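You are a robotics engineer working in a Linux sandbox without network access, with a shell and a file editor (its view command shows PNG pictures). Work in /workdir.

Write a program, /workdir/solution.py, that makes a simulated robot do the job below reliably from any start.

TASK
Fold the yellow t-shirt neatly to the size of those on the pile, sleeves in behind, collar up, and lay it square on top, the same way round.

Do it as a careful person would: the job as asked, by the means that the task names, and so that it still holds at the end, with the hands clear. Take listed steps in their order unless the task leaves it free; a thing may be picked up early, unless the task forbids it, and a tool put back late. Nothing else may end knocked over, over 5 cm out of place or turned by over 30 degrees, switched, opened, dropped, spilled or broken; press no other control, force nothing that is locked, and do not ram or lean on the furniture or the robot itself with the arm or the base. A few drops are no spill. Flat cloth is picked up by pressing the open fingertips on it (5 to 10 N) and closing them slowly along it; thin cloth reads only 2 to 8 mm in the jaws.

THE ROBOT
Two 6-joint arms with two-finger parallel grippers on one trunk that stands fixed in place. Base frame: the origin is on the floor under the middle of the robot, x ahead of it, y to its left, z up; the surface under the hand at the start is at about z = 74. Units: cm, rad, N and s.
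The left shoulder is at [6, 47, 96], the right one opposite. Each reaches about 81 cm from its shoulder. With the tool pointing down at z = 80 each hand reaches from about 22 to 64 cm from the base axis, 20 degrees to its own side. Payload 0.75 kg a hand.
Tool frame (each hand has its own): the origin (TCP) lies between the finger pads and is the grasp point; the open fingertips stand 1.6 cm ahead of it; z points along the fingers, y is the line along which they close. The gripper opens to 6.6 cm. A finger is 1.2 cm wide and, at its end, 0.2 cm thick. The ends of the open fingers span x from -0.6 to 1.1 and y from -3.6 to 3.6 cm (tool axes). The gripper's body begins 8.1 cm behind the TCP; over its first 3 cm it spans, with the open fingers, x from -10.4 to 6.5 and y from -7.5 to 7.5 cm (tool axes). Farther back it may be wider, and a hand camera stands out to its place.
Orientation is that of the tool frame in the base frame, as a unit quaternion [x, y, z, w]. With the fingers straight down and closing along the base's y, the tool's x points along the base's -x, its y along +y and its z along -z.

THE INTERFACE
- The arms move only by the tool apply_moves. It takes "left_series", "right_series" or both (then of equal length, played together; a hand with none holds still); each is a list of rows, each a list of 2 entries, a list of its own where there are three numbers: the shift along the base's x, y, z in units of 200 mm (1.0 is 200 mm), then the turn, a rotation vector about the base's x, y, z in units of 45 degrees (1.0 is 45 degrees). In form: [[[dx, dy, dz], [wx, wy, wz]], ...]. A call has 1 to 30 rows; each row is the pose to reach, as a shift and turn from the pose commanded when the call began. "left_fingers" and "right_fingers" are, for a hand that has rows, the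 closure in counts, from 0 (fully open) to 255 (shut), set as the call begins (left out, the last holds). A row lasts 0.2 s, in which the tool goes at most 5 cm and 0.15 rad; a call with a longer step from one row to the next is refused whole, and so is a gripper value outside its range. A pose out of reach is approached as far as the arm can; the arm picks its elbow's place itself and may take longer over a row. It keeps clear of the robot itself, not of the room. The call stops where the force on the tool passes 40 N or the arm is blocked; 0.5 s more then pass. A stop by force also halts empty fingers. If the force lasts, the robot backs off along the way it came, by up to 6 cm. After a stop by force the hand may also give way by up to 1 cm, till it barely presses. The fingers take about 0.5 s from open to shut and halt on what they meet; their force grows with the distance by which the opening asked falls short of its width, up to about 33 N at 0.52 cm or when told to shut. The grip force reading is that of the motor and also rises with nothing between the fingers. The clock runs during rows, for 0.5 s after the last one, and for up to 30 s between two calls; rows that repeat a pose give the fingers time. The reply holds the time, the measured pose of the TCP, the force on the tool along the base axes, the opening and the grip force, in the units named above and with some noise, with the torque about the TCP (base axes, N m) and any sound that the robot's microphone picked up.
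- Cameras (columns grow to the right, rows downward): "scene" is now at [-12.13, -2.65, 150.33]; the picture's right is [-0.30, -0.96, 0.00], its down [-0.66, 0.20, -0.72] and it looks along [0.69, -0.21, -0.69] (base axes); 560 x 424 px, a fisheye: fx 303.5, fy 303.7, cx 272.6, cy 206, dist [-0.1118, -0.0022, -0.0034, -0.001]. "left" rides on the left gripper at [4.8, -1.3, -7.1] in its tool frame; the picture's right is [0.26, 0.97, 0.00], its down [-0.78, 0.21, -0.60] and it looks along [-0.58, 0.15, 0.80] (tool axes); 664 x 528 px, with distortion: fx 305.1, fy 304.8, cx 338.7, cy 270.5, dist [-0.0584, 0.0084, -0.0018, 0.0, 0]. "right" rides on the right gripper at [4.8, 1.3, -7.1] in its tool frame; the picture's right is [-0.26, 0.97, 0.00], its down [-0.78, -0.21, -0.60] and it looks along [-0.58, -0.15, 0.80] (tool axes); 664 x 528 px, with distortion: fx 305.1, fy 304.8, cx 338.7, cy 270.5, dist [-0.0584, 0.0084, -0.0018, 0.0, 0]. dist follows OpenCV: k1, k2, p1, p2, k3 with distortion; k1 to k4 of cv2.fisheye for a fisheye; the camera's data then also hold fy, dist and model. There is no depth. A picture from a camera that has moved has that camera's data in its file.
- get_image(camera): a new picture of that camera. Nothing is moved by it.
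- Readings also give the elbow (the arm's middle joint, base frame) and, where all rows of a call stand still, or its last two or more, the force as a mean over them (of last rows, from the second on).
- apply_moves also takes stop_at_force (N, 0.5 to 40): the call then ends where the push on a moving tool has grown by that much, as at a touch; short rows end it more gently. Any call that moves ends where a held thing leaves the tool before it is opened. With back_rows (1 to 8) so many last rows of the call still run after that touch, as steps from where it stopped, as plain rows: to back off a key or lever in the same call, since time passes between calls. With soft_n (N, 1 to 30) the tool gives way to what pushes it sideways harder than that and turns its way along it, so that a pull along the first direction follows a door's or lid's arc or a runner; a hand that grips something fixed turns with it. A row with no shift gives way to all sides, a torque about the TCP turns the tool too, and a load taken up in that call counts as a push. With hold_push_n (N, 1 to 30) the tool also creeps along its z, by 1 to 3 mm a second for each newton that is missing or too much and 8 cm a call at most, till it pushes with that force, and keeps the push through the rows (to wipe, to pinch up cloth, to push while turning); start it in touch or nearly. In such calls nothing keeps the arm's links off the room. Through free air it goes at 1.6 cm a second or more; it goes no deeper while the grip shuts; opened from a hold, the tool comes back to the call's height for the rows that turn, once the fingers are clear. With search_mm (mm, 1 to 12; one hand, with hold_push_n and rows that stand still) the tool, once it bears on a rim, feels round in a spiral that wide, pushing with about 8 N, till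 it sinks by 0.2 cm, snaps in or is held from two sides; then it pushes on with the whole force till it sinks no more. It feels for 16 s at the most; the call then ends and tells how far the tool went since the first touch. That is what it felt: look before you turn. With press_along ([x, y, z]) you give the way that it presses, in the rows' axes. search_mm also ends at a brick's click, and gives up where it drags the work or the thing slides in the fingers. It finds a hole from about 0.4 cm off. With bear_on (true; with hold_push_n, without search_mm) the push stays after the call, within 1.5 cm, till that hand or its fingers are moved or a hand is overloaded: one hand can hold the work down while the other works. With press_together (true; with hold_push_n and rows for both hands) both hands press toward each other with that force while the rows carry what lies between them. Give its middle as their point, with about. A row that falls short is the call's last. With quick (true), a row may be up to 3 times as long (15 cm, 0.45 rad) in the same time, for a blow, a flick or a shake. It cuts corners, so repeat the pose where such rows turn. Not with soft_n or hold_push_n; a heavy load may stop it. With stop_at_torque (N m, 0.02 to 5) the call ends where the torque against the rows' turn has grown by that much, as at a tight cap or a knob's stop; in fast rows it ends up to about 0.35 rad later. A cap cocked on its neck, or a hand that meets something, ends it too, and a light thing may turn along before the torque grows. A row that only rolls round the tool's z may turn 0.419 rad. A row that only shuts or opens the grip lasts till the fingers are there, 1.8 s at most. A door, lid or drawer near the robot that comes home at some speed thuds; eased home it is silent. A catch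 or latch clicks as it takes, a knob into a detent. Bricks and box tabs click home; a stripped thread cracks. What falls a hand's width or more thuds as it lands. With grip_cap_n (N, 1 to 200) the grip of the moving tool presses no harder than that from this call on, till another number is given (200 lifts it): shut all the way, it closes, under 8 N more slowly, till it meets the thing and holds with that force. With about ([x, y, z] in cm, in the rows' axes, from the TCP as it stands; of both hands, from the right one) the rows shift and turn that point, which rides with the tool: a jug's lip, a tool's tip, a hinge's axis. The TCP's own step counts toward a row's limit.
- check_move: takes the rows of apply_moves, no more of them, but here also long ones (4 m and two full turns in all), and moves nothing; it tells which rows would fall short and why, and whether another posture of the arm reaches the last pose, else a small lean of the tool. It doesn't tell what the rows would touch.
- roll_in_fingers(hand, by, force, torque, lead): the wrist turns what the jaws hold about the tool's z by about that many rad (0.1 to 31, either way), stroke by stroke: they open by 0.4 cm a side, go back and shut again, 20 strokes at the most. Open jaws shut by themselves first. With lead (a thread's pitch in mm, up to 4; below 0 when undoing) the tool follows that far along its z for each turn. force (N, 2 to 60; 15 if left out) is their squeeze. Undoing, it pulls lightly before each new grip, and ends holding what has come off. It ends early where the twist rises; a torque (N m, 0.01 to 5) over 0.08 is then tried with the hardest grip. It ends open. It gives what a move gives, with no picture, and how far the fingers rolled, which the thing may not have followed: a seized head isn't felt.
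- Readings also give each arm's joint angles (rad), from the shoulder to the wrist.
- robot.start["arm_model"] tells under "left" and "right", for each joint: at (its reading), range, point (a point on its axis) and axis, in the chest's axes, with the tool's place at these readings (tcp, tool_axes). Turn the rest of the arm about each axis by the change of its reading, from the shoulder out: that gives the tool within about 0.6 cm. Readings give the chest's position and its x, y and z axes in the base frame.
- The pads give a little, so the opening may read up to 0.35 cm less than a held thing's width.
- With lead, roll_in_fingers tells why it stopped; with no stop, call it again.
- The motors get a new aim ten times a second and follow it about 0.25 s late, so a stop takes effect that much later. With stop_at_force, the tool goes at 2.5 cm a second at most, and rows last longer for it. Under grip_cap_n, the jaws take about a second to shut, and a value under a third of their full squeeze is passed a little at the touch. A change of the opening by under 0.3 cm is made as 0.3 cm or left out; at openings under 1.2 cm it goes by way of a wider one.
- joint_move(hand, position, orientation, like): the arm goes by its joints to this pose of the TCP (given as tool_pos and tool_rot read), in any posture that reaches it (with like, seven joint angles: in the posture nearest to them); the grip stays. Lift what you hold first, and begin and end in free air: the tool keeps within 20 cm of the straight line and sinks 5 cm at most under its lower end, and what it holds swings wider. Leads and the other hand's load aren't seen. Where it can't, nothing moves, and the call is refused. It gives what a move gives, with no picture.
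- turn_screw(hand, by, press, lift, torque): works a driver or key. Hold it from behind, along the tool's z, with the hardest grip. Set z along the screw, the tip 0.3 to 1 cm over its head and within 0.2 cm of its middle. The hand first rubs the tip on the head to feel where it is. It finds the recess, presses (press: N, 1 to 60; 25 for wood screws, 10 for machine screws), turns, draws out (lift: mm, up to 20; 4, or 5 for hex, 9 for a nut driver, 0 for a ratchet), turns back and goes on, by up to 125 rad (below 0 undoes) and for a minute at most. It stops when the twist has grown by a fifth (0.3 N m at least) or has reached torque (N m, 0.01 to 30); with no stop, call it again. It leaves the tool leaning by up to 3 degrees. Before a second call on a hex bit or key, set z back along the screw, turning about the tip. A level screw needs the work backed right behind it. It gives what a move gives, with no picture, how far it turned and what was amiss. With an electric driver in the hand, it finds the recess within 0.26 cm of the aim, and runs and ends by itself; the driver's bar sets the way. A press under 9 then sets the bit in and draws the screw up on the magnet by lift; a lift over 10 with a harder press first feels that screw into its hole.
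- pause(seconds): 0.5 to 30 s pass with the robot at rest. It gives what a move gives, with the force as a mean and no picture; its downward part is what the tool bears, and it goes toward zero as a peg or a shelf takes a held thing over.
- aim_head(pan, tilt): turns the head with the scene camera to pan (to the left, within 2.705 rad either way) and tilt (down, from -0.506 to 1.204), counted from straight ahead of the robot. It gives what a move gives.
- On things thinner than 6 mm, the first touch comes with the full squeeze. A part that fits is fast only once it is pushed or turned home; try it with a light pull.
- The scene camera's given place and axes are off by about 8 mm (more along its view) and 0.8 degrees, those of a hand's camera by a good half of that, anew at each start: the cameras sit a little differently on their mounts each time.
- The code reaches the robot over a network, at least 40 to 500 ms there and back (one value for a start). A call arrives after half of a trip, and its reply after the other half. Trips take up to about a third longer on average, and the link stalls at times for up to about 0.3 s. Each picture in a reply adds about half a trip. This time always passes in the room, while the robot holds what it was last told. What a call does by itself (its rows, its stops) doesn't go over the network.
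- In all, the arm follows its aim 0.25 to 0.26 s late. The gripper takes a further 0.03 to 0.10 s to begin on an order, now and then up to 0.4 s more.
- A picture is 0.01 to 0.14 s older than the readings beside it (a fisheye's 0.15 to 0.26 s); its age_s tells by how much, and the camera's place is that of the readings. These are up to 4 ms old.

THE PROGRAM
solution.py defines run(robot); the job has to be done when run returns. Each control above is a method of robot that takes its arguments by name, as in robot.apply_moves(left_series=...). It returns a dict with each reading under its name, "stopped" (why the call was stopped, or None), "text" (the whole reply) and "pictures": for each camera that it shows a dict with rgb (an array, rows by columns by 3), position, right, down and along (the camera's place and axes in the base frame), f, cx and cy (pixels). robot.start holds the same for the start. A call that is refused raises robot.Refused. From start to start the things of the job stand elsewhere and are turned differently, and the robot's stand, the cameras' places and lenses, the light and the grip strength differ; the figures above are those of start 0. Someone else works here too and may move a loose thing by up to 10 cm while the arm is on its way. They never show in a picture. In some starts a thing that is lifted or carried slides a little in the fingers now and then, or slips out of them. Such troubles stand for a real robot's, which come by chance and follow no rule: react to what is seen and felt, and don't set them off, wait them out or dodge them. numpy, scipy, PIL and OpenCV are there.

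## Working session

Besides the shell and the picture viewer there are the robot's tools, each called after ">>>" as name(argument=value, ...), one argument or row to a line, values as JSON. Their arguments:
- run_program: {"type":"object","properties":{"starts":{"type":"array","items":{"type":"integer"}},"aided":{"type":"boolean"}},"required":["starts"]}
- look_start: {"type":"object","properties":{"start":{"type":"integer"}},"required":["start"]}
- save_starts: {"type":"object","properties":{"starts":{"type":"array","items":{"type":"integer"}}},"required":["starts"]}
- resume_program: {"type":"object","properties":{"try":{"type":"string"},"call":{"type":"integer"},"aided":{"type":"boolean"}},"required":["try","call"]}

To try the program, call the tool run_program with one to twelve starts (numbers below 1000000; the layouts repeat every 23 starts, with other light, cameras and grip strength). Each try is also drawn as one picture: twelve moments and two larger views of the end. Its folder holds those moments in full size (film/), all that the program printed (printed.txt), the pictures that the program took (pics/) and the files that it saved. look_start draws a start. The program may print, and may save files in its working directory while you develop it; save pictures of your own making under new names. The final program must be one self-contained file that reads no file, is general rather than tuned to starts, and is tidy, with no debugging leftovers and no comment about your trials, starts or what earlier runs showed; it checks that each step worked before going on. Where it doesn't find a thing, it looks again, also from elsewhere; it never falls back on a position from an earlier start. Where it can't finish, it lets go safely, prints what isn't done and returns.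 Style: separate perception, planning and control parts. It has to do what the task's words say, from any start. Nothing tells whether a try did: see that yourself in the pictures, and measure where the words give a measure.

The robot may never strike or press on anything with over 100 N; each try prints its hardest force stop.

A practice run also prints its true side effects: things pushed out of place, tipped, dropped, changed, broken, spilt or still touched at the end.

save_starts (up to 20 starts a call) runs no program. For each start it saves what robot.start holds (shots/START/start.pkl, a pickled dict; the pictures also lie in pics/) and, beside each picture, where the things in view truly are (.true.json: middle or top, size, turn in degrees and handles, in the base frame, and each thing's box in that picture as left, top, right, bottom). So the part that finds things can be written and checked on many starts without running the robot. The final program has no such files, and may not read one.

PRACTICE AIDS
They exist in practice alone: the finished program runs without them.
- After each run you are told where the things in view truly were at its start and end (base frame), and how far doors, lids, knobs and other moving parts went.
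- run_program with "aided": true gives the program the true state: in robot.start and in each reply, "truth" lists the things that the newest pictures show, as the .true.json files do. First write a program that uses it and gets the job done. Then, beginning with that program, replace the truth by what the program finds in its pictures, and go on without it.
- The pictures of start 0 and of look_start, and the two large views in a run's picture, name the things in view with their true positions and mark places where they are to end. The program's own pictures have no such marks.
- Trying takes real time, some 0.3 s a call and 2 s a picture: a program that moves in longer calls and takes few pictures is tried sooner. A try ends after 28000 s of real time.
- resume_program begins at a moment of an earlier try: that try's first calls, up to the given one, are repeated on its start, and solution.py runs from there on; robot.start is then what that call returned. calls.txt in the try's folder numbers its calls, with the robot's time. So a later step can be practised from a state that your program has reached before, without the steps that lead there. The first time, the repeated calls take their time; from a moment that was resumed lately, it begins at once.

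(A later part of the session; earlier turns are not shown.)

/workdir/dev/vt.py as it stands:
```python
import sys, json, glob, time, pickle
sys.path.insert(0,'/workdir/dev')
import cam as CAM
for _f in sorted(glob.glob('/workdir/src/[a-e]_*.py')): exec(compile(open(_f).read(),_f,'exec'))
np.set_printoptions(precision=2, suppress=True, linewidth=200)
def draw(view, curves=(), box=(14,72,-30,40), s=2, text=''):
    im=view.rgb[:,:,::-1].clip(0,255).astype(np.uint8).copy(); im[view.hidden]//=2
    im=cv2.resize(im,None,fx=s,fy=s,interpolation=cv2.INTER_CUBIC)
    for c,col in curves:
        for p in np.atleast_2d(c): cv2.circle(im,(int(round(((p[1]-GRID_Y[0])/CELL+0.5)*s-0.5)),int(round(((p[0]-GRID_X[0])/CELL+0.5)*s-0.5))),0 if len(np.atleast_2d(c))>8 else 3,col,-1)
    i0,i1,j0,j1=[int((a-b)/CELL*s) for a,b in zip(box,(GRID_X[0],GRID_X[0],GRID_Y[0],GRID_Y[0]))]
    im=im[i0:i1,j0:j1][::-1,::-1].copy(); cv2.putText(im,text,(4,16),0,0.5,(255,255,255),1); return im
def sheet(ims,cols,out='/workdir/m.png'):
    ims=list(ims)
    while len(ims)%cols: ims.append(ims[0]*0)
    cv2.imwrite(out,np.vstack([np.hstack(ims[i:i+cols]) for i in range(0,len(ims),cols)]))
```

>>> run_program(
  starts=[4,7,8,9,11,15,16,17,18,20,21,22],
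  aided=true,
)

```text
start 4: the program ran to its end; ended at 251 s after 125 calls; force stops 0; side effects: none; picture: runs/034_start4/film.png
truly, at the start (base frame, cm): yellow t-shirt middle [45.6, -6.0, 74.2], its own corners (two of the hem, then the upper outer ends) [[25.1, -21.1, 74.2], [25.1, 9.1, 74.3], [55.7, 17.0, 74.3], [55.7, -29.0, 74.3]], the middle of its top edge [63.6, -6.0, 74.2], 100% lying open; folded yellow t-shirt middle [35.7, -41.7, 77.0], turned -95.0 degrees; folded yellow t-shirt middle [36.2, -42.4, 75.0], turned -97.0 degrees
truly, at the end (base frame, cm): yellow t-shirt middle [35.0, -41.6, 79.2], its own corners (two of the hem, then the upper outer ends) [[43.4, -35.6, 78.3], [40.1, -53.0, 76.9], [42.3, -46.2, 78.2], [42.2, -36.1, 78.9]], the middle of its top edge [44.2, -39.3, 78.6], 33% lying open; folded yellow t-shirt middle [34.7, -42.1, 77.0], turned -95.0 degrees; folded yellow t-shirt middle [35.2, -41.2, 75.0], turned -95.0 degrees

start 7: the program ran to its end; ended at 214 s after 123 calls; force stops 1, the hardest at 40 N; side effects: none; picture: runs/034_start7/film.png
truly, at the start (base frame, cm): yellow t-shirt middle [40.6, -1.0, 74.2], its own corners (two of the hem, then the upper outer ends) [[20.1, -16.1, 74.2], [20.1, 14.1, 74.3], [50.7, 22.0, 74.3], [50.7, -24.0, 74.3]], the middle of its top edge [58.6, -1.0, 74.2], 100% lying open; folded yellow t-shirt middle [28.9, -31.0, 77.0], turned -90.0 degrees; folded yellow t-shirt middle [29.5, -31.7, 75.0], turned -93.0 degrees
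truly, at the end (base frame, cm): yellow t-shirt middle [27.8, -30.4, 79.2], its own corners (two of the hem, then the upper outer ends) [[34.3, -23.1, 78.5], [31.9, -38.0, 78.6], [34.0, -32.1, 78.2], [34.7, -26.5, 78.2]], the middle of its top edge [38.0, -28.1, 78.2], 33% lying open; folded yellow t-shirt middle [28.7, -29.8, 77.0], turned -89.0 degrees; folded yellow t-shirt middle [29.3, -29.2, 75.0], turned -90.0 degrees

start 8: the program ran to its end; ended at 251 s after 154 calls; force stops 1, the hardest at 40 N; side effects: none; picture: runs/034_start8/film.png
truly, at the start (base frame, cm): yellow t-shirt middle [50.5, 13.2, 74.2], its own corners (two of the hem, then the upper outer ends) [[30.0, -1.9, 74.2], [29.9, 28.2, 74.2], [60.5, 36.3, 74.3], [60.7, -9.8, 74.3]], the middle of its top edge [68.5, 13.3, 74.2], 100% lying open; folded yellow t-shirt middle [49.7, -25.7, 77.0], turned -83.0 degrees; folded yellow t-shirt middle [50.4, -26.0, 75.0], turned -86.0 degrees
truly, at the end (base frame, cm): yellow t-shirt middle [51.3, -23.7, 79.2], its own corners (two of the hem, then the upper outer ends) [[58.7, -16.3, 74.6], [56.2, -35.6, 77.1], [59.2, -30.9, 78.1], [57.7, -17.8, 79.5]], the middle of its top edge [59.4, -17.1, 79.3], 31% lying open; folded yellow t-shirt middle [49.5, -25.8, 77.0], turned -89.0 degrees; folded yellow t-shirt middle [50.2, -25.5, 75.0], turned -92.0 degrees

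start 9: the program ran to its end; ended at 246 s after 139 calls; force stops 0; side effects: none; picture: runs/034_start9/film.png
truly, at the start (base frame, cm): yellow t-shirt middle [45.6, 4.0, 74.2], its own corners (two of the hem, then the upper outer ends) [[25.1, -11.1, 74.2], [25.1, 19.1, 74.3], [55.7, 27.0, 74.3], [55.7, -19.0, 74.3]], the middle of its top edge [63.6, 4.0, 74.2], 100% lying open; folded yellow t-shirt middle [39.4, -30.7, 77.0], turned -120.0 degrees; folded yellow t-shirt middle [39.0, -31.4, 75.0], turned -122.0 degrees
truly, at the end (base frame, cm): yellow t-shirt middle [38.8, -30.0, 79.4], its own corners (two of the hem, then the upper outer ends) [[47.3, -26.9, 78.5], [37.7, -41.2, 77.4], [42.9, -37.8, 79.0], [44.6, -30.6, 78.9]], the middle of its top edge [48.4, -29.6, 79.5], 31% lying open; folded yellow t-shirt middle [38.5, -31.4, 77.0], turned -118.0 degrees; folded yellow t-shirt middle [38.9, -30.6, 75.0], turned -118.0 degrees

start 11: the program ran to its end; ended at 114 s after 77 calls; force stops 1, the hardest at 40 N; side effects: none; picture: runs/034_start11/film.png
truly, at the start (base frame, cm): yellow t-shirt middle [40.0, 14.1, 74.2], its own corners (two of the hem, then the upper outer ends) [[18.9, -0.1, 74.2], [20.1, 29.9, 74.3], [51.0, 36.7, 74.3], [49.2, -9.3, 74.3]], the middle of its top edge [58.0, 13.4, 74.2], 100% lying open; folded yellow t-shirt middle [31.2, -26.0, 77.0], turned -78.0 degrees; folded yellow t-shirt middle [31.9, -26.2, 75.0], turned -81.0 degrees
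truly, at the end (base frame, cm): yellow t-shirt middle [42.3, 13.5, 74.8], its own corners (two of the hem, then the upper outer ends) [[35.9, -1.6, 74.2], [32.3, 26.6, 74.2], [49.8, 36.3, 74.2], [46.6, -9.2, 74.2]], the middle of its top edge [56.6, 12.9, 74.2], 70% lying open; folded yellow t-shirt middle [31.2, -26.0, 77.0], turned -78.0 degrees; folded yellow t-shirt middle [31.9, -26.2, 75.0], turned -81.0 degrees

start 15: the program ran to its end; ended at 239 s after 152 calls; force stops 0; side effects: none; picture: runs/034_start15/film.png
truly, at the start (base frame, cm): yellow t-shirt middle [40.6, -1.0, 74.2], its own corners (two of the hem, then the upper outer ends) [[20.1, -16.1, 74.2], [20.1, 14.1, 74.3], [50.7, 22.0, 74.3], [50.7, -24.0, 74.3]], the middle of its top edge [58.6, -1.0, 74.2], 100% lying open; folded yellow t-shirt middle [34.6, -37.1, 77.0], turned -109.0 degrees; folded yellow t-shirt middle [34.6, -38.0, 75.0], turned -111.0 degrees
truly, at the end (base frame, cm): yellow t-shirt middle [32.8, -39.1, 79.5], its own corners (two of the hem, then the upper outer ends) [[40.4, -33.3, 78.6], [36.6, -47.4, 76.3], [37.9, -42.2, 78.2], [37.9, -32.8, 78.8]], the middle of its top edge [42.3, -41.2, 78.2], 33% lying open; folded yellow t-shirt middle [34.3, -37.7, 77.0], turned -101.0 degrees; folded yellow t-shirt middle [34.8, -37.0, 75.0], turned -100.0 degrees

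start 16: the program ran to its end; ended at 213 s after 134 calls; force stops 0; side effects: none; picture: runs/034_start16/film.png
truly, at the start (base frame, cm): yellow t-shirt middle [40.6, -1.0, 74.2], its own corners (two of the hem, then the upper outer ends) [[20.1, -16.1, 74.2], [20.1, 14.1, 74.3], [50.7, 22.0, 74.3], [50.7, -24.0, 74.3]], the middle of its top edge [58.6, -1.0, 74.2], 100% lying open; folded yellow t-shirt middle [37.6, -36.7, 77.0], turned -94.0 degrees; folded yellow t-shirt middle [38.1, -37.4, 75.0], turned -97.0 degrees
truly, at the end (base frame, cm): yellow t-shirt middle [37.1, -37.7, 78.9], its own corners (two of the hem, then the upper outer ends) [[43.3, -32.0, 78.6], [42.2, -46.5, 78.1], [45.1, -42.1, 78.2], [42.8, -28.2, 76.6]], the middle of its top edge [47.1, -36.9, 78.2], 36% lying open; folded yellow t-shirt middle [37.4, -36.9, 77.0], turned -94.0 degrees; folded yellow t-shirt middle [37.8, -36.1, 75.0], turned -93.0 degrees

start 17: the program ran to its end; ended at 199 s after 122 calls; force stops 0; side effects: none; picture: runs/034_start17/film.png
truly, at the start (base frame, cm): yellow t-shirt middle [40.6, 4.0, 74.2], its own corners (two of the hem, then the upper outer ends) [[20.1, -11.1, 74.2], [20.1, 19.1, 74.3], [50.7, 27.0, 74.3], [50.7, -19.0, 74.3]], the middle of its top edge [58.6, 4.0, 74.2], 100% lying open; folded yellow t-shirt middle [31.8, -30.3, 77.0], turned -96.0 degrees; folded yellow t-shirt middle [32.2, -31.0, 75.0], turned -99.0 degrees
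truly, at the end (base frame, cm): yellow t-shirt middle [30.1, -29.2, 79.3], its own corners (two of the hem, then the upper outer ends) [[37.3, -22.3, 78.6], [34.6, -37.8, 78.4], [37.5, -35.2, 78.2], [35.8, -26.3, 78.2]], the middle of its top edge [40.0, -26.3, 78.2], 32% lying open; folded yellow t-shirt middle [31.0, -28.9, 77.0], turned -91.0 degrees; folded yellow t-shirt middle [31.6, -28.1, 75.0], turned -92.0 degrees

start 18: the program ran to its end; ended at 44 s after 25 calls; force stops 0; side effects: hw tee is still touched; picture: runs/034_start18/film.png
truly, at the start (base frame, cm): yellow t-shirt middle [45.6, -6.0, 74.2], its own corners (two of the hem, then the upper outer ends) [[25.1, -21.1, 74.2], [25.1, 9.1, 74.3], [55.7, 17.0, 74.3], [55.7, -29.0, 74.3]], the middle of its top edge [63.6, -6.0, 74.2], 100% lying open; folded yellow t-shirt middle [42.5, -41.5, 77.0], turned -76.0 degrees; folded yellow t-shirt middle [43.2, -41.6, 75.0], turned -79.0 degrees
truly, at the end (base frame, cm): yellow t-shirt middle [43.6, 8.4, 74.7], its own corners (two of the hem, then the upper outer ends) [[40.7, -10.8, 76.7], [61.8, 5.1, 75.2], [52.1, 27.4, 74.1], [22.6, 7.2, 74.8]], the middle of its top edge [33.0, 21.1, 74.9], 81% lying open; folded yellow t-shirt middle [42.5, -41.5, 77.0], turned -76.0 degrees; folded yellow t-shirt middle [43.2, -41.6, 75.0], turned -79.0 degrees

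start 20: the program ran to its end; ended at 202 s after 129 calls; force stops 0; side effects: none; picture: runs/034_start20/film.png
truly, at the start (base frame, cm): yellow t-shirt middle [45.6, -11.0, 74.2], its own corners (two of the hem, then the upper outer ends) [[25.1, -26.1, 74.2], [25.1, 4.1, 74.3], [55.7, 12.0, 74.3], [55.7, -34.0, 74.3]], the middle of its top edge [63.6, -11.0, 74.2], 100% lying open; folded yellow t-shirt middle [46.9, -47.7, 77.0], turned -92.0 degrees; folded yellow t-shirt middle [47.4, -48.4, 75.0], turned -94.0 degrees
truly, at the end (base frame, cm): yellow t-shirt middle [46.5, -44.8, 79.4], its own corners (two of the hem, then the upper outer ends) [[52.5, -41.8, 79.7], [51.9, -54.9, 78.4], [54.8, -48.9, 78.2], [53.1, -41.5, 79.5]], the middle of its top edge [55.5, -42.5, 78.9], 31% lying open; folded yellow t-shirt middle [47.4, -47.1, 77.0], turned -88.0 degrees; folded yellow t-shirt middle [47.4, -44.9, 75.0], turned -93.0 degrees

start 21: the program ran to its end; ended at 199 s after 121 calls; force stops 0; side effects: none; picture: runs/034_start21/film.png
truly, at the start (base frame, cm): yellow t-shirt middle [45.6, 4.0, 74.2], its own corners (two of the hem, then the upper outer ends) [[25.1, -11.1, 74.2], [25.1, 19.1, 74.3], [55.7, 27.0, 74.3], [55.7, -19.0, 74.3]], the middle of its top edge [63.6, 4.0, 74.2], 100% lying open; folded yellow t-shirt middle [35.4, -27.4, 77.0], turned -100.0 degrees; folded yellow t-shirt middle [35.7, -28.2, 75.0], turned -103.0 degrees
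truly, at the end (base frame, cm): yellow t-shirt middle [35.4, -26.4, 78.6], its own corners (two of the hem, then the upper outer ends) [[43.4, -21.2, 76.9], [36.5, -38.5, 77.3], [42.5, -32.2, 78.1], [43.9, -21.4, 76.9]], the middle of its top edge [45.9, -27.1, 77.5], 36% lying open; folded yellow t-shirt middle [34.7, -28.9, 77.0], turned -103.0 degrees; folded yellow t-shirt middle [35.0, -28.3, 75.0], turned -104.0 degrees

start 22: the program ran to its end; ended at 257 s after 138 calls; force stops 0; side effects: none; picture: runs/034_start22/film.png
truly, at the start (base frame, cm): yellow t-shirt middle [50.6, -11.0, 74.2], its own corners (two of the hem, then the upper outer ends) [[30.1, -26.1, 74.2], [30.1, 4.1, 74.3], [60.7, 12.0, 74.3], [60.7, -34.0, 74.3]], the middle of its top edge [68.6, -11.0, 74.2], 100% lying open; folded yellow t-shirt middle [49.2, -47.7, 77.0], turned -78.0 degrees; folded yellow t-shirt middle [49.9, -47.9, 75.0], turned -80.0 degrees
truly, at the end (base frame, cm): yellow t-shirt middle [48.3, -45.9, 79.4], its own corners (two of the hem, then the upper outer ends) [[50.8, -38.8, 78.5], [53.8, -56.0, 78.8], [54.4, -53.7, 78.2], [53.6, -42.6, 79.1]], the middle of its top edge [56.2, -39.8, 78.5], 33% lying open; folded yellow t-shirt middle [48.9, -46.9, 77.0], turned -81.0 degrees; folded yellow t-shirt middle [49.1, -45.0, 75.0], turned -81.0 degrees
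```

```bash
cd /workdir/dev; python cu.py 034; grep -h Trace -A3 ../runs/034*/log.txt | cut -c1-250
```

```text
[114 c77] Traceback                      ~~~~~~~~~~~~~~^^
  File "solution.py", line 937, in turn_over
    raise Trouble('the hem could not be drawn into reach')
<run_path>.Trouble: the hem could not be drawn into reach
--
[44 c25] Traceback  in g
    r = f(*a, **k); after(r, *a, **k); return r
  File "solution.py", line 841, in carry
    raise Trouble('the shirt slipped out of a hand')
```

View /workdir/m.png

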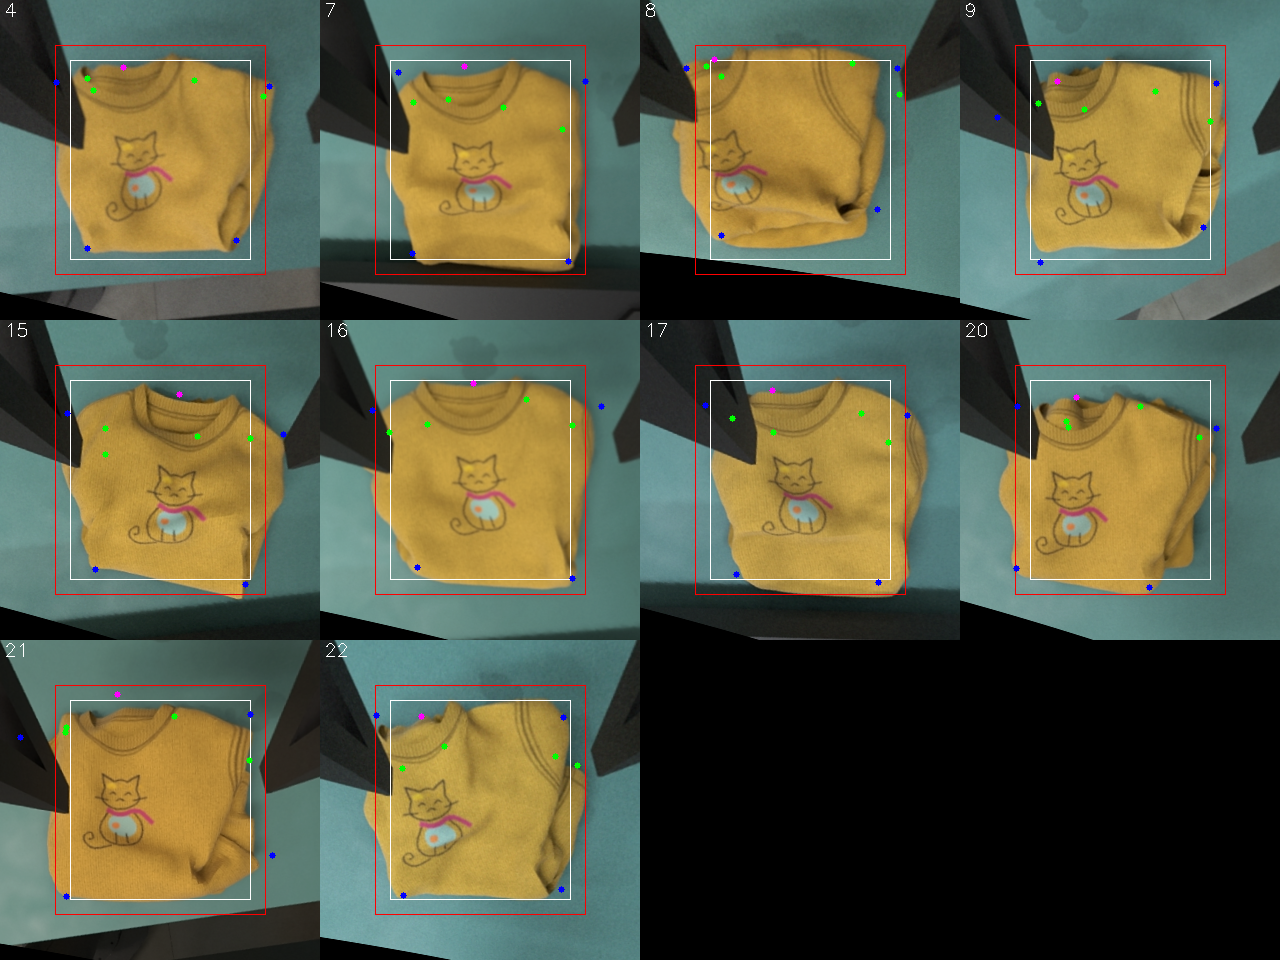

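```bash
cd /workdir; ls; wc -l src/*.py; cat src/a_head.py src/b_see.py
```

```text
__pycache__
dev
m.png
m0.png
m1.png
m2.png
m3.png
pics
runs
shots
solution.py
src
src_028
src_032
start0
  102 src/a_head.py
  247 src/b_see.py
  237 src/c_plan.py
  279 src/d_control.py
  127 src/e_job.py
  992 total
"""Folds a t-shirt that lies on its front and lays it on a pile of folded ones.

The shirt is turned face up by its hem. Each side is then pinched up along its
crease, so that side and sleeve hang free and are laid under; with the first
side the shirt is also swung round to the pile's way. The strip is picked up
across its middle, which folds it in half, and laid on the pile. As that takes
both hands, the pile is slid into their reach first and back to its place last.

Lengths are in cm and angles in degrees, in the base frame.
"""
import itertools

import cv2
import numpy as np
from scipy import ndimage, optimize
from scipy.spatial.transform import Rotation as Rot

HANDS = ('left', 'right')
SIDE = {'left': 1, 'right': -1}
TABLE = 74.15
TIP = 1.6
OPEN = 6.6
DOWN = Rot.from_quat([0, 1, 0, 0])


class Trouble(Exception):
    """A step did not work."""


def unit(deg):
    return np.array([np.cos(np.radians(deg)), np.sin(np.radians(deg))])


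def bearing(v):
    return np.degrees(np.arctan2(v[1], v[0]))


def wrap(deg):
    return (deg + 180) % 360 - 180


def xyz(xy, z):
    return np.array([xy[0], xy[1], z], float)


def both(value):
    return dict.fromkeys(HANDS, value)


class Frame:
    """Axes in the table's plane: u runs towards the collar, v to the left of it."""

    def __init__(self, origin, heading):
        self.origin, self.heading = np.array(origin, float), float(heading)
        self.u = unit(heading)
        self.v = np.array([-self.u[1], self.u[0]])

    def at(self, u, v=0.0):
        return self.origin + np.multiply.outer(u, self.u) + np.multiply.outer(v, self.v)

    def local(self, points):
        return (np.asarray(points) - self.origin) @ np.array([self.u, self.v]).T

    def moved(self, u=0.0, v=0.0, turn=0.0):
        return Frame(self.at(u, v), self.heading + turn)

    def offset(self, other):
        """The u, v and turn that lead to the other frame."""
        return np.r_[self.local(other.origin), wrap(other.heading - self.heading)]


class Pose:
    """The point between the fingertips. The fingers close along unit(yaw + 90) and point down, tilted towards lean."""

    def __init__(self, p, yaw, lean=(0, 0)):
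        self.p, self.yaw, self.lean = np.array(p, float), float(yaw), np.array(lean, float)
        tilt = np.hypot(*self.lean) + 1e-9
        self.along = xyz(np.sin(np.radians(tilt)) * self.lean / tilt, -np.cos(np.radians(tilt)))
        self.tcp = self.p - TIP * self.along

    @staticmethod
    def lean_towards(way):
        return np.degrees(np.arctan2(np.hypot(way[0], way[1]), -way[2])) * unit(bearing(way))

    @classmethod
    def of_tool(cls, tcp, rotation):
        along = rotation.apply([0, 0, 1])
        unturned = cls(tcp + TIP * along, 0, cls.lean_towards(along))
        return cls(unturned.p, -np.degrees((unturned.rotation.inv() * rotation).as_rotvec()[2]), unturned.lean)

    @property
    def rotation(self):
        return Rot.from_rotvec(np.radians([self.lean[1], -self.lean[0], 0])) * Rot.from_rotvec([0, 0, np.radians(self.yaw)]) * DOWN

    def moved(self, xy=(0, 0), z=0.0):
        return Pose(self.p + xyz(xy, z), self.yaw, self.lean)

    def at(self, z):
        return Pose(xyz(self.p, z), self.yaw, self.lean)

    def toward(self, other, share):
        return Pose(*(a + (b - a) * share for a, b in ((self.p, other.p), (self.yaw, other.yaw), (self.lean, other.lean))))


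# ---------------------------------------------------------------- perception

# Half of the shirt's outline as (u, v), from the hem to the nape; u = 0 joins the collar's tips.
PATTERN = np.array([(-39.2, 0), (-39.2, 15), (-16.6, 15), (-17.4, 19), (-9.1, 23.8), (-2.7, 11.6), (0, 4.8), (-0.9, 2.8), (-1.2, 0)])
LENGTH, HALF_WIDTH = -PATTERN[0, 0], PATTERN[1, 1]
FACE_UP_LENGTH = LENGTH - 0.7
# On the shirt's front: the white part of the print, and half of the dark seam below the collar's band.
PRINT = np.array([-13.8, -0.3])
NECKLINE = np.array([(-6.2, 0), (-5.9, 1.4), (-5.1, 2.9), (-3.8, 4.2), (-2.2, 5.2)])
# Half of a folded shirt's outline, about its middle.
FOLDED = np.array([(-10.4, 0), (-10.1, 4.5), (-9, 7.6), (-7, 8.4), (7, 8.7), (8.9, 4.6), (8.6, 0)])
PILE_HEIGHT = 4.0
# The creases' distance from the middle line (the hem's half is narrower, to lie hidden), and the half fold's from the collar.
CREASE_AT_COLLAR, CREASE_AT_HEM, HALF_FOLD = 8.3, 6.6, 17.3
CELL = 0.25
GRID_X, GRID_Y = np.arange(14, 80, CELL), np.arange(-68, 50, CELL)


def outline_of(half, spacing=0.5):
    """Evenly spaced points round a symmetric shape."""
    corners = np.vstack([half, half[::-1] * [1, -1]])
    return np.vstack([np.linspace(a, b, int(np.linalg.norm(b - a) / spacing), endpoint=False) for a, b in zip(corners, corners[1:])])


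def least_squares(misfit, start, step, **options):
    """Fit with wide central differences, which ride over the grain of a picture."""
    def slopes(x):
        return np.array([(misfit(x + d) - misfit(x - d)) / (2 * step) for d in step * np.eye(len(x))]).T
    return optimize.least_squares(misfit, start, jac=slopes, ftol=1e-4, xtol=1e-4, **options)


class Camera:
    """The head's fisheye, with a correction of its place (cm) and turn (a rotation vector), both in its own axes."""

    def __init__(self, picture, correction=np.zeros(6)):
        axes = np.array([picture[k] for k in ('right', 'down', 'along')])
        self.picture = picture
        self.place = np.array(picture['position']) + correction[:3] @ axes
        self.axes = Rot.from_rotvec(correction[3:] @ axes).apply(axes)

    def pixel(self, points):
        p, k = self.picture, self.picture['dist']
        x, y, z = np.moveaxis((points - self.place) @ self.axes.T, -1, 0)
        r = np.hypot(x, y) + 1e-9
        t = np.arctan2(r, z)
        t = t * (1 + k[0] * t ** 2 + k[1] * t ** 4 + k[2] * t ** 6 + k[3] * t ** 8)
        return np.stack([p['f'] * x / r * t + p['cx'], p['fy'] * y / r * t + p['cy']], -1)

    def colours(self, pixels):
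        pixels = pixels.astype(np.float32)
        return cv2.remap(self.picture['rgb'].astype(np.float32), pixels[..., 0], pixels[..., 1], cv2.INTER_LINEAR)


def find_fingertip(camera, pose):
    """The pixel at which the dark, shut fingers end, or None."""
    tip, root = camera.pixel(np.array([pose.p, pose.p - 3 * pose.along]))
    axes = Frame(tip, bearing(tip - root))
    u, v = np.meshgrid(np.arange(-22, 20, 0.25), np.arange(-22, 22, 0.25), indexing='ij')
    light = cv2.GaussianBlur(camera.colours(axes.at(u, v)).max(-1), (0, 0), 2)
    black, ground = np.percentile(light, 2), np.percentile(light[u > 8], 20)
    labels, count = ndimage.label(light < (black + ground) / 2)
    if not count or black > 0.6 * ground:
        return None
    finger = labels == 1 + np.bincount(labels[labels > 0] - 1).argmax()
    end = u[finger].max()
    return axes.at(end, v[finger & (u > end - 3)].mean()) if end < u.max() else None


def fit_calibration(sightings, upright):
    """The camera's correction and each arm's joint offsets, from where the fingertips were seen.

    A sighting is (hand, picture, the tip's place as read, its shift for each joint, pixel). With the hand
    upright the offsets hardly move the tip; upright gives each hand's shift for each joint there.
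    """
    spread = np.r_[0.4, 0.7, 0.95, np.radians([0.45, 0.45, 0.45]), np.radians([2, 1.2, 1.2, 4, 1.5, 1] * 2)]

    def unpack(x):
        x = x * spread
        return x[:6], {'left': x[6:12], 'right': x[12:]}

    def misses(x):
        correction, offsets = unpack(x)
        return np.array([Camera(picture, correction).pixel(tip + shifts @ offsets[hand]) - pixel for hand, picture, tip, shifts, pixel in sightings])

    def misfit(x):
        return np.r_[misses(x).ravel() / 0.6, np.ravel([upright[h] @ offsets for h, offsets in unpack(x)[1].items()]) / 0.3, x]

    x = least_squares(misfit, np.zeros(18), 0.05, loss='soft_l1', f_scale=2).x
    if np.median(np.linalg.norm(misses(x), axis=1)) > 2:
        raise Trouble('the camera does not show the fingertips where they should be')
    return unpack(x)


class TopView:
    """What a picture shows in the plane at height z: yellow cloth, and where the robot hides the view."""

    def __init__(self, camera, z=TABLE + 0.4):
        self.camera, self.z = camera, z
        self.xy = np.stack(np.meshgrid(GRID_X, GRID_Y, indexing='ij'), -1)
        pixels = camera.pixel(np.dstack([self.xy, np.full(self.xy.shape[:2], z)]))
        self.rgb = cv2.GaussianBlur(camera.colours(pixels), (0, 0), 0.8)
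        warmth, light = self.rgb[..., 0] - self.rgb[..., 2], self.rgb.sum(-1) + 1
        yellow, table = warmth > 0.2 * light + 10, warmth < -0.06 * light
        if yellow.sum() * CELL ** 2 < 50 or not table.any():
            raise Trouble('no yellow cloth is in view')
        self.yellow = warmth > (np.median(warmth[yellow]) + np.median(warmth[table])) / 2
        cloth = ndimage.binary_fill_holes(ndimage.binary_opening(self.yellow, iterations=2))
        dark = ~cloth & (light < 0.55 * np.median(light[table])) & (warmth > -0.07 * light)
        self.hidden = ndimage.binary_dilation(ndimage.binary_opening(dark, iterations=2), iterations=4)
        self.cloth = cloth
        inside, outside = (cv2.distanceTransform(np.uint8(mask), cv2.DIST_L2, cv2.DIST_MASK_PRECISE) for mask in (cloth, ~cloth))
        self.depth = cv2.GaussianBlur(np.where(cloth, inside - 0.5, 0.5 - outside) * CELL, (0, 0), 1)

    def sample(self, field, points):
        cells = np.moveaxis((points - [GRID_X[0], GRID_Y[0]]) / CELL, -1, 0)
        return ndimage.map_coordinates(field, cells, output=float, order=1, mode='nearest')

    def new_cloth(self, earlier):
        """The area (cm2) of cloth that lies where the earlier view showed bare table."""
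        return np.sum(self.cloth & (earlier.depth < -1) & ~earlier.hidden) * CELL ** 2

    def print_near(self, about):
        """The middle of the print's white part."""
        near = (np.linalg.norm(self.xy - about, axis=-1) < 11) & (self.depth > 1.5)
        paleness = cv2.GaussianBlur(self.rgb[..., 2] / (self.rgb[..., 0] + 1), (0, 0), 1.5)
        if not near.any() or paleness[near].max() < 1.4 * np.median(paleness[near]):
            raise Trouble('the shirt does not lie face up')
        return self.xy[near & (paleness > (np.median(paleness[near]) + paleness[near].max()) / 2)].mean(0)

    def fit(self, frame, outline):
        """The frame moved so that the outline lies on the cloth's edge, and the share of it that does."""
        for reach in (2.0, 0.5):
            seen = outline[self.sample(self.hidden, frame.at(*outline.T)) < 0.5]
            if len(seen) < 0.3 * len(outline):
                return frame, 0.0

            def misfit(x):
                return np.r_[self.sample(self.depth, frame.moved(*x).at(*seen.T)), 0.05 * x]

            frame = frame.moved(*least_squares(misfit, np.zeros(3), 0.1, loss='cauchy', f_scale=reach).x)
        return frame, np.mean(np.abs(self.sample(self.depth, frame.at(*seen.T))) < 0.8)

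    def edge(self, starts, direction, reach=30.0):
        """Median distance from the starts to the cloth's edge that way; nan if the edge is hidden."""
        steps = np.arange(0, reach, 0.1)
        lines = starts[:, None] + steps[:, None] * direction
        first = (self.sample(self.depth, lines) < 0).argmax(1)
        valid = (first > 0) & (self.sample(self.hidden, lines[np.arange(len(lines)), first]) < 0.5)
        return float(np.median(steps[first[valid]])) if valid.any() else np.nan

    def search(self, polygon, headings, near=None):
        """The frame in which the polygon covers most cloth and least bare table, with little cloth just round it."""
        votes = np.where(self.cloth, 1, np.where(self.hidden, 0, -1))[::4, ::4].astype(np.float32)
        middle = (polygon.max(0) + polygon.min(0)) / 2
        size, best = int(np.linalg.norm(polygon - middle, axis=1).max()) + 3, (-np.inf, None)
        for heading in headings:
            stamp = np.zeros((2 * size + 1, 2 * size + 1), np.float32)
            cv2.fillPoly(stamp, [np.int32(np.round(Frame((size, size), heading).at(*(polygon - middle).T)[:, ::-1]))], 1)
            stamp = 2 * stamp - cv2.dilate(stamp, np.ones((5, 5)))
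            score = cv2.filter2D(votes, -1, stamp, borderType=cv2.BORDER_CONSTANT) / np.abs(stamp).sum()
            if near is not None:
                score[np.linalg.norm(self.xy[::4, ::4] - near, axis=-1) > 14] = -1
            i, j = np.unravel_index(score.argmax(), score.shape)
            if score[i, j] > best[0]:
                best = (score[i, j], Frame(self.xy[4 * i, 4 * j], heading).moved(*-middle))
        return best[1]


def find_shirt(view, headings, creases=(), length=LENGTH):
    """Frame of a shirt of this length whose sides (1 left, -1 right) are folded under at these creases."""
    outline = outline_of(PATTERN)
    shape = np.maximum(outline, [-length, -np.inf])
    for side in creases:
        shape[:, 1] = side * np.minimum(side * shape[:, 1], np.interp(shape[:, 0], [-LENGTH, 0], [CREASE_AT_HEM + 0.3, CREASE_AT_COLLAR + 0.3]))
    sleeves = (np.abs(shape[:, 1]) > 11) & (shape[:, 0] > -19)
    frame, share = view.fit(view.search(shape, headings), shape[~sleeves] if length < LENGTH and not creases else shape)
    if share < 0.4:
        raise Trouble('the shirt does not lie as it should')
    return frame


def find_collar(view, shirt):
    """The frame of a face-up shirt, made true at the collar by the print, the neckline and the nape."""
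    spot = view.print_near(shirt.at(*PRINT))
    seam, nape = np.vstack([NECKLINE[:0:-1] * [1, -1], NECKLINE]), outline_of(PATTERN)
    chest = seam + 1.1 * (seam - [0.5, 0]) / np.linalg.norm(seam - [0.5, 0], axis=1)[:, None]
    nape = nape[nape[:, 0] > -1.3]
    frames = [Frame(spot, shirt.heading + swing).moved(more - PRINT[0] - 3, -PRINT[1], turn).moved(3)
              for swing in np.arange(-33, 34, 1.0) for more in np.arange(-2.4, 1.3, 0.3) for turn in (-7, 0, 7)]
    points = np.array([frame.at(*np.vstack([seam, chest, nape]).T) for frame in frames])
    light = view.sample(view.rgb[..., 0], points[:, :2 * len(seam)]) + 1
    contrast = np.clip(1 - light[:, :len(seam)] / light[:, len(seam):], -0.1, 0.13).mean(1)
    miss = np.minimum(np.abs(view.sample(view.depth, points[:, 2 * len(seam):])), 1.2).mean(1)
    best = np.argmax(contrast - 0.08 * miss)
    if contrast[best] < 0.04:
        raise Trouble('the collar does not show')
    return frames[best]


def edge_near(view, starts, direction, expected, leeway=4.0):
    """How far the cloth reaches from the starts that way; what is expected if its edge is hidden or astray."""
    distance = view.edge(starts, direction)
    return distance if abs(distance - expected) < leeway else expected


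def find_hem_corner(view, shirt, side, inside, length):
    """The shirt's axes at a corner of the hem, true at this distance inside the side's edge."""
    v = edge_near(view, shirt.at(np.linspace(4, 9, 6) - length), side * shirt.v, HALF_WIDTH, 3)
    u = edge_near(view, shirt.at(12 - length, side * (v - inside) + np.linspace(-1.2, 1.2, 5)), -shirt.u, 12, 8)
    return shirt.moved(12 - length - u, side * v)


def find_strip(view, headings):
    """Frame of the shirt with both sides folded under, midway between the edges of its upper half, and its width at the half fold."""
    strip = find_shirt(view, headings, (1, -1), FACE_UP_LENGTH)
    for _ in range(2):
        ends = [edge_near(view, strip.at(-12, side * np.linspace(4, 5.6, 5)), strip.u, 12, 7) for side in (1, -1)]
        strip, middles = strip.moved(np.mean(ends) - 11.7), []
        for u in (-5, -HALF_FOLD):
            left, right = (edge_near(view, strip.at(u + np.linspace(-2, 2, 7)), side * strip.v, CREASE_AT_COLLAR) for side in (1, -1))
            middles.append(strip.at(u, (left - right) / 2))
        strip = Frame(middles[1], bearing(middles[0] - middles[1])).moved(HALF_FOLD)
    return strip, left + right


def find_pile(view, outline, near=None):
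    """Frame of the pile. Without a last known one, its collar is at the end away from the print."""
    if near is not None:
        frame, share = view.fit(view.search(outline, near.heading + np.arange(-18, 19, 6), near.origin), outline)
    else:
        frame = view.search(outline, range(0, 180, 6))
        marks = (np.abs(frame.local(view.xy)).max(-1) < 7) & view.cloth
        paleness = view.rgb[..., 2][marks] / view.rgb[..., 0][marks]
        way = bearing(frame.origin - view.xy[marks][paleness > np.percentile(paleness, 98)].mean(0))
        frame, share = view.fit(Frame(frame.origin, wrap(frame.heading + 90 * np.round(wrap(way - frame.heading) / 90))), outline)
    if share < 0.5:
        raise Trouble('the pile is not in view')
    return frame


def outline_about(view, frame):
    """The outline of the cloth round the frame's origin, in that frame."""
    ways = np.array([unit(angle) for angle in range(0, 360, 3)])
    outline = ways * [[view.edge(frame.origin[None], frame.at(*way) - frame.origin)] for way in ways]
    return outline[~np.isnan(outline[:, 0])]
```

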